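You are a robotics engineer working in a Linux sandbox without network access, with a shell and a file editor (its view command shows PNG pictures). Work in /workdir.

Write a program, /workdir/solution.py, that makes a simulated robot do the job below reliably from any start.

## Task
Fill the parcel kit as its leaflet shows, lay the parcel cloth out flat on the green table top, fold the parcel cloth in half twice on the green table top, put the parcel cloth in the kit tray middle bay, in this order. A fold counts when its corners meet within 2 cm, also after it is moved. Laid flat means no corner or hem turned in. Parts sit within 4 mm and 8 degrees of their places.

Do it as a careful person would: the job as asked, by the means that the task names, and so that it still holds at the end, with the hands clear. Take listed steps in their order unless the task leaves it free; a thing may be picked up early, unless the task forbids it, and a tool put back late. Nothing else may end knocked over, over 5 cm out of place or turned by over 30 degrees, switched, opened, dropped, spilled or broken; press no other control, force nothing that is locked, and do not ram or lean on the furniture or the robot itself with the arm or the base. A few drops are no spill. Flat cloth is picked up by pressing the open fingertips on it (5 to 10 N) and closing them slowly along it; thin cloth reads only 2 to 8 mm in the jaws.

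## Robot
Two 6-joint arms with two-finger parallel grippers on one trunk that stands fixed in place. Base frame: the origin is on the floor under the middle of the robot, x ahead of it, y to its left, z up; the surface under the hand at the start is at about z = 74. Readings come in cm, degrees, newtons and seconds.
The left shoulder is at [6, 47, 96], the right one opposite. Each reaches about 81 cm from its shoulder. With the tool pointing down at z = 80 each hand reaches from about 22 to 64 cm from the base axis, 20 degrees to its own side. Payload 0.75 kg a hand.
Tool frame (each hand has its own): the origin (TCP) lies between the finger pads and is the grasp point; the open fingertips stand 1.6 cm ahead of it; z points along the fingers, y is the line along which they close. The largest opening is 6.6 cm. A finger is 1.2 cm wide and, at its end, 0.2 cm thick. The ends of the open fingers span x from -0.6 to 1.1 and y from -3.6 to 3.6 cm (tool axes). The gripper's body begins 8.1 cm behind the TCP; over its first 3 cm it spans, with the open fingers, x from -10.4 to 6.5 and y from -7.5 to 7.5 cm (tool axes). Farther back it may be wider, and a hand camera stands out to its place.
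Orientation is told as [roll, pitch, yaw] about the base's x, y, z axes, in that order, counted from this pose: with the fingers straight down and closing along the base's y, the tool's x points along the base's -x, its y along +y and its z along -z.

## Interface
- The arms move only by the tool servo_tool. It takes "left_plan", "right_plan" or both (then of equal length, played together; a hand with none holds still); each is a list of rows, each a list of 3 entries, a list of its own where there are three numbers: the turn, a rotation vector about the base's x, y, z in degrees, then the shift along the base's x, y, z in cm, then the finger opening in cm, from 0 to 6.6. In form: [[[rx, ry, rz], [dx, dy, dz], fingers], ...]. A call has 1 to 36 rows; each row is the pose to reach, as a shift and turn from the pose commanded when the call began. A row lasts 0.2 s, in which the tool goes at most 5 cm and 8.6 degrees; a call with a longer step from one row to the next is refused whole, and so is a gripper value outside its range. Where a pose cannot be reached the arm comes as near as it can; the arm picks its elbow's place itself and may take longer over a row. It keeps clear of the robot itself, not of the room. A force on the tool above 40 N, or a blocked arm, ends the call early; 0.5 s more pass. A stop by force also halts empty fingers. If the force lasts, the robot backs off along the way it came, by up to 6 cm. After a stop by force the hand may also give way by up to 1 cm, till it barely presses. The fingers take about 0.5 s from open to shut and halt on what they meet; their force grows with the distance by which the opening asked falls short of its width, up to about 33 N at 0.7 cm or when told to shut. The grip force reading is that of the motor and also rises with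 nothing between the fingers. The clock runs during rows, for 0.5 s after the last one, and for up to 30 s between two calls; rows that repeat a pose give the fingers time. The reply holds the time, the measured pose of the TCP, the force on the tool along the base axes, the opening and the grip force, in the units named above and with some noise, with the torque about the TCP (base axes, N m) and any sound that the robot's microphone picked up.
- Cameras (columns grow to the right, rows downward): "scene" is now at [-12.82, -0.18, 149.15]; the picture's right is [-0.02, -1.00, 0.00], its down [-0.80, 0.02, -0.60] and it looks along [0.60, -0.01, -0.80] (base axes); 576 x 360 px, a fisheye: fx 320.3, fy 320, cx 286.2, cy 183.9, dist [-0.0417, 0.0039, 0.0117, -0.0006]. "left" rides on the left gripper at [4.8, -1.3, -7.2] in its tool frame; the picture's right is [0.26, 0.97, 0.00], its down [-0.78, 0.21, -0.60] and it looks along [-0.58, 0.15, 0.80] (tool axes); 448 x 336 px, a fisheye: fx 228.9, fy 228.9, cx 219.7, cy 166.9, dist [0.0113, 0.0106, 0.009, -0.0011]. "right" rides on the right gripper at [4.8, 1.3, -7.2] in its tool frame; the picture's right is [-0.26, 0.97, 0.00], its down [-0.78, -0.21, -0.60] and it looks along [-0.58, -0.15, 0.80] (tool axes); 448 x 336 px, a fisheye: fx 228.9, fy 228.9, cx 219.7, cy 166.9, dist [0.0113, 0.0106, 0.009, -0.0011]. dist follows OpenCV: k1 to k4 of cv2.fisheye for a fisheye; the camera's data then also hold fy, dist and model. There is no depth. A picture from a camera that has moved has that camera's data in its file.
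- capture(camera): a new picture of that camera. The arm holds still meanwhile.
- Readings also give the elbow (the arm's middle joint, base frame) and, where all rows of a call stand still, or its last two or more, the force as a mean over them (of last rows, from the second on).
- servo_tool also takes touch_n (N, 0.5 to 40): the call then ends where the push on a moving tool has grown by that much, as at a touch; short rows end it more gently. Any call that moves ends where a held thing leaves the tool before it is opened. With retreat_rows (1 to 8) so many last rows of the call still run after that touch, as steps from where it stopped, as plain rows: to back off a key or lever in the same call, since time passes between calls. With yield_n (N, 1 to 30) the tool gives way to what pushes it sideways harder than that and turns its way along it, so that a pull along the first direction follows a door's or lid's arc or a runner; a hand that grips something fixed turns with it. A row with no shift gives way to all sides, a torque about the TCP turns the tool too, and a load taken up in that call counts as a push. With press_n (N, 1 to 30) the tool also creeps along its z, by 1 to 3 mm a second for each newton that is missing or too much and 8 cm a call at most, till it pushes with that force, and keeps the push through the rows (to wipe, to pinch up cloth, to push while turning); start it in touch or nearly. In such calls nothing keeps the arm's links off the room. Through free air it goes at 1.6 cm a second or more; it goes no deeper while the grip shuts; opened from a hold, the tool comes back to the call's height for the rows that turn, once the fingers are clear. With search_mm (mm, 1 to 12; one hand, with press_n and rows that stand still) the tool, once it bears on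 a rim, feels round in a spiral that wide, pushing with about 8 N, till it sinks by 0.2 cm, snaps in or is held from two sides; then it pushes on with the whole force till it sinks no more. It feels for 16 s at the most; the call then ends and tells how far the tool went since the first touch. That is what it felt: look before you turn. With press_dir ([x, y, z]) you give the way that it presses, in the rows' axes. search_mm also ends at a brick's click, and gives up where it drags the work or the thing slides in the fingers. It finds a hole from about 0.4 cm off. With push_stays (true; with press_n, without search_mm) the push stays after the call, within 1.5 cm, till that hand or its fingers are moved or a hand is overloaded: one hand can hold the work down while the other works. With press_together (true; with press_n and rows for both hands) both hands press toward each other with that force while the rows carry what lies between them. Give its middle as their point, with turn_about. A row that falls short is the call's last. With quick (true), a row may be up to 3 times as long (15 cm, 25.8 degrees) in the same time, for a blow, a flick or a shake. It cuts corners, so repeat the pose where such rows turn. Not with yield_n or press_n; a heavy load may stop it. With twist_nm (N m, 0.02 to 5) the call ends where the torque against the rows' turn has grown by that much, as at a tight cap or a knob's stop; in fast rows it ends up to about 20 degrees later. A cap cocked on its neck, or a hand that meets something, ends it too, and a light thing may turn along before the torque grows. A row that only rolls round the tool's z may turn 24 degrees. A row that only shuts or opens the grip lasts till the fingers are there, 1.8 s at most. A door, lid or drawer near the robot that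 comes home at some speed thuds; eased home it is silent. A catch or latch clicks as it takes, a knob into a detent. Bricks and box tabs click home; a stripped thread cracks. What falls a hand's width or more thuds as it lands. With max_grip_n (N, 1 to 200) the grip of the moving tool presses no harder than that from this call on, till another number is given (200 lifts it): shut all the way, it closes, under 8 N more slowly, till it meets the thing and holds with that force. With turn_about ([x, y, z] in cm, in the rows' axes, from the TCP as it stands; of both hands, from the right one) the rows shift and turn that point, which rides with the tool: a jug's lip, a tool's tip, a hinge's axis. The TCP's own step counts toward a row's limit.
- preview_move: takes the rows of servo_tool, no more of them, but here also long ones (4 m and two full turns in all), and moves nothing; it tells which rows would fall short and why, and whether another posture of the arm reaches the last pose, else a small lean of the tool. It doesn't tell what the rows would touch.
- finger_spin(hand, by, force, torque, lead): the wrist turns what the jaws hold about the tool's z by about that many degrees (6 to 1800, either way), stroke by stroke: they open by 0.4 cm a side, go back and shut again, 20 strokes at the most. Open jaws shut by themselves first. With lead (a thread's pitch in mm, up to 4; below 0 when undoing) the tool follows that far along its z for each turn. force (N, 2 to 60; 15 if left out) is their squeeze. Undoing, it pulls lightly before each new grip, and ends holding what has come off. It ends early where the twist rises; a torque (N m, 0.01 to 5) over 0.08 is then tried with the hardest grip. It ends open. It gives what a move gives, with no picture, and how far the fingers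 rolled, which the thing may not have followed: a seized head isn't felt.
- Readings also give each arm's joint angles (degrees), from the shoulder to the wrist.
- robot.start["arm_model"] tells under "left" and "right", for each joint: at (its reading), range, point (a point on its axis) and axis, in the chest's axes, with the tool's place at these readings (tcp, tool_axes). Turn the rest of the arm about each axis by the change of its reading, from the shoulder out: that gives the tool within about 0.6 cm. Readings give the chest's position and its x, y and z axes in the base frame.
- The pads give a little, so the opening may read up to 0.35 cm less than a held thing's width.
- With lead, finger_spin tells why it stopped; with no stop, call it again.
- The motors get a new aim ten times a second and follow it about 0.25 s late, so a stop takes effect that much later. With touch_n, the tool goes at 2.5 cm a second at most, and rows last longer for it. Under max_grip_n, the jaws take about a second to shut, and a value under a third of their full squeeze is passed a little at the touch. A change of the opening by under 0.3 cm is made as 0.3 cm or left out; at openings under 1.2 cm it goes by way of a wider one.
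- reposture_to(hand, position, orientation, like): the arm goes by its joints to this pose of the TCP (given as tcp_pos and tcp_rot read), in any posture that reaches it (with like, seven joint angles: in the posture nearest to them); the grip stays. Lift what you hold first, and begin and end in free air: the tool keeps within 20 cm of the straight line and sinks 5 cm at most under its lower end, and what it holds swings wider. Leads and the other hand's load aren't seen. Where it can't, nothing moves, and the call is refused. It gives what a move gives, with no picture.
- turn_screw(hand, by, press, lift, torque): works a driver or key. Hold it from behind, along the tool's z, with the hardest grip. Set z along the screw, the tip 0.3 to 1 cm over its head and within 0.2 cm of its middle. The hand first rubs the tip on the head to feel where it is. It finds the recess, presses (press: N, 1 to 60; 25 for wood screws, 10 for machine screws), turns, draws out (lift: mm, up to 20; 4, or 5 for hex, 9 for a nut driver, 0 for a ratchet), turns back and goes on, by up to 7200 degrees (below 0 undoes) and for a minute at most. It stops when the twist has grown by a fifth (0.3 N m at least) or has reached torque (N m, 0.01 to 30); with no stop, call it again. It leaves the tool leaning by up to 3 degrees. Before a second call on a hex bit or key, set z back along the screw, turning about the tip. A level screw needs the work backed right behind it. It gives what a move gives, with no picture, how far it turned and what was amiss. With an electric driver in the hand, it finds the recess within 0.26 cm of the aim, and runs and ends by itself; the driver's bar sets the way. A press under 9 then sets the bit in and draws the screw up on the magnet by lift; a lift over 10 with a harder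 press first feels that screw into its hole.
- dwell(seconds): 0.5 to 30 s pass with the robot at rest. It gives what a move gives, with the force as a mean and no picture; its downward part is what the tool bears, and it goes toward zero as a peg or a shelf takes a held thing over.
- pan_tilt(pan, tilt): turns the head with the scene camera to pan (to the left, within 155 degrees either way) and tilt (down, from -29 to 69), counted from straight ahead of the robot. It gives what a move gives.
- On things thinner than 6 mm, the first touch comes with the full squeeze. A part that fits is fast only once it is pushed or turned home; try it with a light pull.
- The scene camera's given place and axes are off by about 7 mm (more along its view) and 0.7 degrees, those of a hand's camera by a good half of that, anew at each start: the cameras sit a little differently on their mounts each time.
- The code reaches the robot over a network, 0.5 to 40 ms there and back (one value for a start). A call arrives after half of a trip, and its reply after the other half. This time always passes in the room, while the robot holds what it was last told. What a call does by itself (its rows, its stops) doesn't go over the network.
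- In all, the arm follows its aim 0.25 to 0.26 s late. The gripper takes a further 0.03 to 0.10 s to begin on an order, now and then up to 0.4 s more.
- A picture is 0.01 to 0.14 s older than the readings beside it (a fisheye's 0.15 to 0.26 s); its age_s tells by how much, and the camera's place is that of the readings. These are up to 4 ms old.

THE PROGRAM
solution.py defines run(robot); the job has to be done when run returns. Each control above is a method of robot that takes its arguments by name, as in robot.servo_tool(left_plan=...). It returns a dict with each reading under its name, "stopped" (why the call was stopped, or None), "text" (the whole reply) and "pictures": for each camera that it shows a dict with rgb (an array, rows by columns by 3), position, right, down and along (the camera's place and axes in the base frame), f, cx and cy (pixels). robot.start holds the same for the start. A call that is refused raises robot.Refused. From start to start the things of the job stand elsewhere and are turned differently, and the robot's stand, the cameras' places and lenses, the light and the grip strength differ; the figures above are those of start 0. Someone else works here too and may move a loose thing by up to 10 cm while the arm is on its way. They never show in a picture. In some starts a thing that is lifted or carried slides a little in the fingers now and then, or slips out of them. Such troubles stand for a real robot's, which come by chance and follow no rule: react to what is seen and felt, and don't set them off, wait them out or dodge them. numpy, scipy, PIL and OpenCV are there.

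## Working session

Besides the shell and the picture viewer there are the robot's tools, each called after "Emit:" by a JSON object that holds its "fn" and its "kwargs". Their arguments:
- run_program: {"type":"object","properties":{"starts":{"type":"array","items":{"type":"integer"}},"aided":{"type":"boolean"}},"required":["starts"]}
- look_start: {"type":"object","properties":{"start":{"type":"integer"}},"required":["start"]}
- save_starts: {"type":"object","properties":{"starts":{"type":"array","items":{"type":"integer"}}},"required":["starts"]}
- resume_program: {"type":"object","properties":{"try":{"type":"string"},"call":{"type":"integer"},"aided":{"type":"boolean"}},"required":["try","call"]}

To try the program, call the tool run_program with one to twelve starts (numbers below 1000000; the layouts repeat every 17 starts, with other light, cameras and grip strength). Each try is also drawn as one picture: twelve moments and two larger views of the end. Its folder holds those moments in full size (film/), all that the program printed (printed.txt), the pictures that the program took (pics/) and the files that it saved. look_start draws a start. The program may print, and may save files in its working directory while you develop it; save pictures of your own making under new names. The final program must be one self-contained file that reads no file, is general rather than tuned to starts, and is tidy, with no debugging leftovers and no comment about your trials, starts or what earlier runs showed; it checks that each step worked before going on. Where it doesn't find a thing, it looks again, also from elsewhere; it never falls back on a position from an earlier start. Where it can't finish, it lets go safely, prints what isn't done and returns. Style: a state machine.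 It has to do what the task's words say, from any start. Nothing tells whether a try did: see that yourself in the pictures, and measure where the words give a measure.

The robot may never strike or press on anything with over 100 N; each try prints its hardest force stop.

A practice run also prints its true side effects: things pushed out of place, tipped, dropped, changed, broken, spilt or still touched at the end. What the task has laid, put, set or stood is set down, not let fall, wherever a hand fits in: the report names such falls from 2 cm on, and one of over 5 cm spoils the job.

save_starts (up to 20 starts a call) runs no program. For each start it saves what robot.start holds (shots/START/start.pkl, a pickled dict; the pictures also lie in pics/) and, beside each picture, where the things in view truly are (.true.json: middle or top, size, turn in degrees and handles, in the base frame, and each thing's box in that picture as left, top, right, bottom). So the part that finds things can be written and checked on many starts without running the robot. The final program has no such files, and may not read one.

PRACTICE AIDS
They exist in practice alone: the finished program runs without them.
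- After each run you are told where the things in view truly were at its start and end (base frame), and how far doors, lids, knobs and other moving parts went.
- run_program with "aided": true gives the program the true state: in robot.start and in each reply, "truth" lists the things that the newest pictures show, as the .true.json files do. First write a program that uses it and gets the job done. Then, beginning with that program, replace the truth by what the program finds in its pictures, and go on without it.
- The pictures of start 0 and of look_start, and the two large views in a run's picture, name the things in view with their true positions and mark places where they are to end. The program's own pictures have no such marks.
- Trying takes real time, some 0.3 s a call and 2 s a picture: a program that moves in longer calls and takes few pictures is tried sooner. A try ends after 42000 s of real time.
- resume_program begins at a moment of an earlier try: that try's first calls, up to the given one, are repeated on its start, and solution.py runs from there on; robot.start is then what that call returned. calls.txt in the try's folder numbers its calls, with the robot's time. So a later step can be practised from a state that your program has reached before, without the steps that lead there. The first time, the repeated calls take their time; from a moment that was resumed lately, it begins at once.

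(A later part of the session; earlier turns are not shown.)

```bash
cd /workdir && cat src/g_cloth.py
```

```text
## 29 Dec 01:45: 016 fold: hem between hands rolled back, leading finger in a loop dragged cloth. Building own offline cloth sim (dev/jit.py, dev/sim.py) to screen strategies.
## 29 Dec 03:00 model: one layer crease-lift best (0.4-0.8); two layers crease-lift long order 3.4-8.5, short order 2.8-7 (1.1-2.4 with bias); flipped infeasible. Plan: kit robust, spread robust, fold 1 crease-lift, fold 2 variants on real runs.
# ---------------------------------------------------------------- handling cloth

LEANS = np.array([np.zeros(3)] + [angle * axis for angle in (12, 24, 36, 48) for axis in ring(12)])
LEANED = np.array([rot(lean) for lean in LEANS])


def trailing(end, away, length, drag, slack=0.0):
    """Stops that lay hanging cloth down so that it trails from just short of end in the direction away.

    Its tail is dragged a little; the slack is piled up halfway along.
    """
    shares, piled = np.array([[1.0, 1.0, 0.75, 0.5, 0.5, 0.25, 0.1], [1, 1, 1, 1, 0, 0, 0]])[..., None]
    length -= slack
    stops = (end + ((length + drag) * shares - 0.09 * length * np.sin(np.pi * shares)) * away
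             + (length * shares + slack * piled + 0.7) * Z)
    stops[0] += 2.5 * Z
    return stops


def upright_yaw(T):
    return heading(swing(T[:3, 2], -Z) @ T[:3, 1]) - 90


def contact(T):
    """The point of the shut fingertips that bears on the table at this pose, in the tool's axes."""
    return PAD - 0.85 * np.clip(T[..., 2, :1] / 0.2, -1, 1) * X


class Grab:
    """A pinch: the open fingertips stand about a point, and the hand moves on by its draw while they shut.

    They close along a heading, give or take the slack; the hand heels over as much as the draw slopes.
    The cloth is then carried through the stops (places for the fingertips, with the hand's spins about
    the vertical) to the landing, a pinch that is undone.
    """

    def __init__(self, point, closing, opening, draw=np.zeros(3), slack=0):
        self.point, self.closing, self.opening, self.draw, self.slack = point, closing, opening, draw, slack
        self.stops, self.spins, self.landing = (), (), None

    @property
    def shut(self):
        return self.point + self.draw

    def attitudes(self, yaw):
        """The orientations of the tool that serve at this yaw, and their costs."""
        pitches = np.arange(-48, 49, 4)
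        return swing(self.draw * (1, 1, 0), self.draw) @ tool(yaw, pitches), (pitches / 28) ** 2

    def widen(self, by):
        """Opens it wider, on the side to which the hand draws; tells how far that moves the shut fingers."""
        by = min(by, OPEN - self.opening)
        shift = by / 2 * unit(self.draw)
        self.point, self.draw, self.opening = self.point + shift, self.draw + shift, self.opening + by
        return 2 * shift


class Brush(Grab):
    """A landing above the cloth, for which the hand may lean any way that keeps the following finger low."""

    def attitudes(self, yaw):
        R = LEANED @ tool(yaw)
        return R, (norm(LEANS) / 28) ** 2 + 12 * np.maximum(0, R[:, :, 2] @ unit(self.draw))


class Ear:
    """A corner whose edges run along and across, with a line that leads into the cloth from so far inside them."""

    PIN = 4.3

    def __init__(self, tip, along, across, angle, margins):
        self.tip, self.along, self.across = tip, along, across
        self.start = tip + np.dot(margins, (along, across))
        self.way = turn(2, angle)[:2, 0] @ (along, across)

    def at(self, depth):
        return self.start + depth * self.way

    def pinch(self, opening, sense=1):
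        """Gathers the ear towards the inner finger, or with sense -1 the cloth towards the outer one."""
        return Grab(self.at(opening / 2), heading(self.way), opening, sense * opening / 2 * self.way)

    def brush(self, depth, layers):
        """Lets go of a pleat at this depth, just above so many layers, and pushes it over outward."""
        gap = 1.8 + 0.2 * layers
        end = self.PIN - OPEN + gap / 2
        return Brush(self.at(end) + dbg.V.get('skim', 0.38) * layers * Z, heading(self.way), gap, (depth - end) * self.way)

    def wipe(self, depth=PIN):
        """Undoing this pinch pins the cloth with the inner finger, and sweeps the outer one lightly over the ear."""
        return Grab(self.at(depth - OPEN / 2), heading(self.way), OPEN, OPEN / 2 * (self.way - dbg.V.get('heel', 0.026) * Z))


class Hands:
    """Pinches cloth with one hand or both, carries it and lays it down."""

    def __init__(self, rig, cloth):
        self.rig, self.cloth = rig, cloth

    @property
    def holding(self):
        return [arm for arm in self.rig.arms if arm.grip == 0 and not arm.load and arm.width > 0.07]

    # ------------------------------------------------------------ planning

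    def stances(self, arm, point, yaw):
        """Poses and costs for holding the fingertips at a point."""
        R = LEANED @ tool(yaw)
        poses = pose(point - R @ PAD, R)
        return poses, (norm(LEANS) / 30) ** 2 + self.rig.effort(arm, poses, poses, 1.5, [self.cloth])

    def footings(self, arm, grab, yaw):
        """For each yaw about this one: that yaw, and poses and costs for the shut fingers."""
        for off in range(-grab.slack, grab.slack + 1, 15):
            R, costs = grab.attitudes(yaw + off)
            poses = pose(grab.point, R) @ pose(-contact(R))
            poses[:, 2, 3] += grab.point[2] - lowest_tip(poses, grab.opening)
            efforts = self.rig.effort(arm, poses, shifted(poses, 5 * Z), grab.opening, [self.cloth])
            if grab.draw.any():
                poses = shifted(poses, grab.draw)
                efforts = np.maximum(efforts, self.rig.effort(arm, poses, poses, 1.5, [self.cloth]))
            yield yaw + off, poses, costs + (off / 25) ** 2 + efforts

    def pinches(self, arm, grab):
        return [entry for flip in (-90, 90) for entry in self.footings(arm, grab, grab.closing + flip)
                if np.isfinite(entry[2]).any()]

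    def landings(self, arm, grab, yaw):
        """Poses and costs for undoing this pinch, for a hand that comes with about this yaw."""
        _, poses, costs = zip(*self.footings(arm, grab, yaw + wrap(grab.closing + 90 - yaw, 180)))
        return np.concatenate(poses), np.concatenate(costs)

    def ease(self, arm, grab):
        return min((costs.min() for _, _, costs in self.pinches(arm, grab)), default=np.inf)

    def courses(self, arm, grab):
        """For each yaw at which the hand can pinch: the poses and costs at the pinch, each stop and the landing."""
        for yaw, poses, costs in self.pinches(arm, grab):
            last = [self.landings(arm, grab.landing, yaw + grab.spins[-1])] if grab.landing else []
            course = [(poses, costs)]
            for stop, spin in zip(grab.stops, grab.spins):
                if all(np.isfinite(costs).any() for _, costs in course + last):
                    course.append(self.stances(arm, stop, yaw + spin))
            if all(np.isfinite(costs).any() for _, costs in course + last):
                yield course + last

    def together(self, choices, before):
        """The cheapest cost and poses, one of each hand's choices, that keep the hands apart."""
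        ranked = []
        for arm, (poses, costs) in choices.items():
            if before:
                jumps = np.abs(arm.ik(poses)[0] - arm.ik(before[arm])[0]).max(1)
                costs = np.where(jumps < 150, costs + norm(poses[:, :3, 2] - before[arm][:3, 2]), np.inf)
            best = np.argsort(costs)[:min(28, np.isfinite(costs).sum())]
            centres, radii = arm.balls(poses[best], 2.5)
            ranked.append([(costs[k], poses[k], (own, radii)) for k, own in zip(best, centres)])
        for entries in sorted(itertools.product(*ranked), key=lambda entries: sum(e[0] for e in entries)):
            if len(entries) == 1 or apart(entries[0][2], entries[1][2]) > 2.0:
                return sum(e[0] for e in entries), {arm: e[1] for arm, e in zip(choices, entries)}
        return np.inf, None

    def plan(self, grabs):
        """The cost, and the hands' poses at the pinch, each stop and the landing."""
        def least(courses):
            return sum(costs.min() * (0.2 if k else 1) for course in courses for k, (_, costs) in enumerate(course))

        best = (np.inf, None)
        options = itertools.product(*(list(self.courses(arm, grab)) for arm, grab in grabs.items()))
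        for courses in sorted(options, key=least)[:25]:
            total, plan = 0, []
            for choices in zip(*courses):
                if max(total, least(courses)) < best[0]:
                    cost, poses = self.together(dict(zip(grabs, choices)), plan and plan[-1])
                    total += cost * (0.2 if plan else 1)
                    plan.append(poses)
            if len(plan) == len(courses[0]) and total < best[0]:
                best = (total, plan)
        return best

    def onward(self, stops, landings=None):
        """The poses that take the hands on through these stops, and to their landings; None if there are none."""
        yaws = {arm: upright_yaw(arm.tcp) for arm in stops}
        steps = [{arm: self.stances(arm, point, yaws[arm]) for arm, point in zip(stops, points)}
                 for points in zip(*stops.values())]
        if landings:
            steps.append({arm: self.landings(arm, grab, yaws[arm]) for arm, grab in landings.items()})
        plan = [{arm: arm.tcp for arm in stops}]
        for choices in steps:
            plan.append(self.together(choices, plan[-1])[1])
            if not plan[-1]:
                return None
        return plan[1:]

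    # ------------------------------------------------------------ moving

    def staging(self, arm, T, away):
        """A pose in free air, farther from the other hand, from which the tool glides to T."""
        poses = np.array([shifted(T, 1.5 * away + back * unit(arm.shoulder - pos(T)) + up * Z)
                          for back, up in ((5, 3), (5, 8), (2.5, 8), (0, 8))] + [T])
        ways = np.array([shifted(T, share * (pos(poses) - pos(T))) for share in (1, 0.7, 0.4)])
        gaps = self.rig.clearance(arm, ways.reshape(-1, 4, 4), alone=True).reshape(3, -1) + [[0], [0.5], [1]]
        return poses[np.where(arm.ik(poses)[1] > 0, np.minimum(gaps.min(0), 2.0), -np.inf).argmax()]

    def hover(self, poses, openings):
        """Brings the hands over these poses, and parks a hand that has none."""
        for arm, opening in openings.items():
            arm.grip = opening
        above = {arm: shifted(T, 5 * Z) for arm, T in poses.items()}
        goals = {arm: arm.park for arm in self.rig.arms if norm(pos(arm.tcp) - pos(arm.park)) > 3} | above
        crowded = len(above) == 2 and apart(*(arm.balls(T, OPEN) for arm, T in above.items())) < 7
        if crowded:
            middle = np.mean([pos(T) for T in above.values()], 0)
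            goals = {arm: self.staging(arm, T, unit(pos(T) - middle)) for arm, T in above.items()}
        self.rig.go_all(goals)
        if crowded:
            self.rig.glide({arm: [T] for arm, T in above.items()})

    def press(self, poses, force):
        """Presses the fingertips down at these poses; gives the poses at which they bear."""
        def push(poses):
            self.rig.must({arm: np.array([arm.pressing(arm.ik(T)[0], share * force) for share in (0, 0.4, 0.8, 1)])
                           for arm, T in poses.items()}, free=False, cloth="pressed")

        self.rig.glide({arm: [shifted(T, 0.3 * Z)] for arm, T in poses.items()}, 0.6, free=False, cloth="held")
        push(poses)
        gaps = {arm: arm.tcp[2, 3] - T[2, 3] for arm, T in poses.items()}
        others = {arm: shifted(poses[arm], (gap - 0.1 * (gap > 0)) * Z) for arm, gap in gaps.items() if abs(gap - 0.05) > 0.25}
        if others:
            push(others)
        log('pressed', [(pos(a.tcp) - pos(T), a.force, a.tcp[2, 1] * 57, a.tcp[2, 0] * 57) for a, T in poses.items()])  # DBG
        return poses | others

    def stroke(self, poses, moves, openings, force):
        """Presses the fingertips down and draws them along, while they slowly go to these openings."""
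        poses = self.press(poses, force)
        rows = int(max(abs(openings[arm] - arm.width) for arm in poses) / 0.35) + 1
        shares = np.linspace(0, 1, rows + 1)[1:, None]
        paths = {arm: np.array([arm.pressing(q, force) for q in arm.ik(shifted(T, shares * moves[arm]))[0]])
                 for arm, T in poses.items()}
        self.rig.must(paths, free=False, openings=openings, cloth="pressed", max_grip_n=200)
        log('stroked', [(pos(a.tcp) - pos(T) - moves[a], a.force, a.width) for a, T in poses.items()])  # DBG

    def lift(self, arms, height):
        """Raises the fingertips to this height, whether or not the pleats stay in them."""
        self.rig.glide({arm: [shifted(arm.tcp, (TABLE + height - lowest_tip(arm.tcp)) * Z)] for arm in arms},
                       0.9, free=False, cloth="held")

    def take(self, grabs, poses, least, force=9):
        """Pinches until each hand holds cloth of at least its given thickness."""
        for attempt in range(4):
            starts = {arm: shifted(T, -grabs[arm].draw) for arm, T in poses.items()}
            self.rig.glide({arm: [shifted(T, Z)] for arm, T in starts.items()})
            self.stroke(starts, {arm: grabs[arm].draw for arm in poses}, dict.fromkeys(poses, 0), force + attempt)
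            self.lift(poses, 2.0)
            log('lifted', attempt, [(a.name, grabs[a].opening, a.width) for a in poses]); dbg.shots(self, 'pinched')  # DBG
            poses = {arm: T for arm, T in poses.items() if arm.width < (least[arm] if attempt < 2 else 0.07)}
            if not poses:
                return
            if any(grabs[arm].draw.any() for arm in poses):
                self.undo(grabs, poses)
            poses = {arm: shifted(T, grabs[arm].widen(0.5)) for arm, T in poses.items()}
            self.rig.fingers({arm: grabs[arm].opening for arm in poses})
        raise Retry("a pinch caught no cloth")

    def carry(self, plan, step=2.0, free=False):
        if not plan:
            raise Retry("the hands cannot carry the cloth that way")
        self.rig.glide({arm: [poses[arm] for poses in plan] for arm in plan[0]}, step, free=free, cloth="held")
        if len(self.holding) < len(plan[0]):
            raise Retry("the cloth has left the fingers")

    def stretch(self, poses):
        """Draws the hands apart along y until the cloth holds them back; tells how far apart they are then."""
        left, right = self.rig.arms
        for _ in range(22):
            poses = {left: shifted(poses[left], 0.8 * Y), right: shifted(poses[right], -0.8 * Y)}
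            self.carry([poses], 1.0)
            span = norm(apply(left.tcp, PAD) - apply(right.tcp, PAD))
            if (poses[left] - poses[right] - left.tcp + right.tcp)[1, 3] > 0.6 or span > 41:
                break
        return span

    def undo(self, grabs, poses):
        """Opens the fingers while they press, which smooths the cloth between them."""
        self.stroke(poses, {arm: -grabs[arm].draw for arm in poses}, {arm: grabs[arm].opening for arm in poses}, 6)
        self.lift(poses, 1.8)

    def lay(self, grabs, plan):
        """Carries the cloth along the plan, undoes the pinches at its end, and draws the hands back."""
        self.carry(plan and plan[:-1] + [{arm: shifted(T, up * Z) for arm, T in plan[-1].items()} for up in (2.4, 0.9)], 1.7)
        dbg.shots(self, 'landing')  # DBG
        if dbg.V.get('plain stow') and len(grabs) == 1: (a, T), = plan[-1].items(); self.rig.must({a: a.line(a.tcp, shifted(T, 0.9 * Z - grabs[a].draw * .4), .5)}, free=False, openings={a: 2.6}, cloth='held'); return self.rig.glide({a: [shifted(a.tcp, 9 * Z)]})  # DBG
        self.undo(grabs, plan[-1])
        self.rig.glide({arm: [shifted(arm.tcp, 7 * Z)] for arm in grabs})

    def flip(self, brushes, poses, pads):
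        """Lets go of the pleats, which these points of the fingertips hold, and brushes them over."""
        landings = {arm: shifted(T, (brushes[arm].shut - apply(T, pads[arm])) * (1, 1, 0)) for arm, T in poses.items()}
        self.carry([{arm: shifted(T, 1.5 * Z) for arm, T in landings.items()}, landings], 1.2)
        log('landed', [pos(a.tcp) - pos(T) for a, T in landings.items()]); dbg.shots(self, 'landing')  # DBG
        self.rig.fingers({arm: brush.opening for arm, brush in brushes.items()}, step=0.8)
        dbg.shots(self, 'opened')  # DBG
        self.rig.glide({arm: [shifted(T, -brushes[arm].draw)] for arm, T in poses.items()}, 0.7, free=False, cloth="held")
        self.lift(poses, 7.0)
        dbg.shots(self, 'skimmed')  # DBG

    def wipe(self, wipes):
        """Makes one wipe or two: at once if the first suits the left hand and the second the right, else in turn."""
        groups = [dict(zip(self.rig.arms, wipes))]
        if len(wipes) < 2 or self.plan(groups[0])[0] > 4:
            groups = [{min(self.rig.arms, key=lambda arm: self.ease(arm, wipe) + norm(pos(arm.tcp) - wipe.point) / 30): wipe}
                      for wipe in wipes]
        for group in groups:
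            plan = self.plan(group)[1]
            log('wipe', [a.name for a in group], plan and list(plan[0].values()))  # DBG
            if plan:
                self.hover(plan[0], dict.fromkeys(group, 0))
                self.undo(group, plan[0])
                self.lift(group, 7.0)
                dbg.shots(self, 'wiped')  # DBG

    def release(self, arms):
        self.rig.fingers({arm: 4.0 for arm in arms}, step=1.5)
        self.rig.glide({arm: [shifted(arm.tcp, 2 * Z), shifted(arm.tcp, 9 * Z)] for arm in arms}, 1.8)
```

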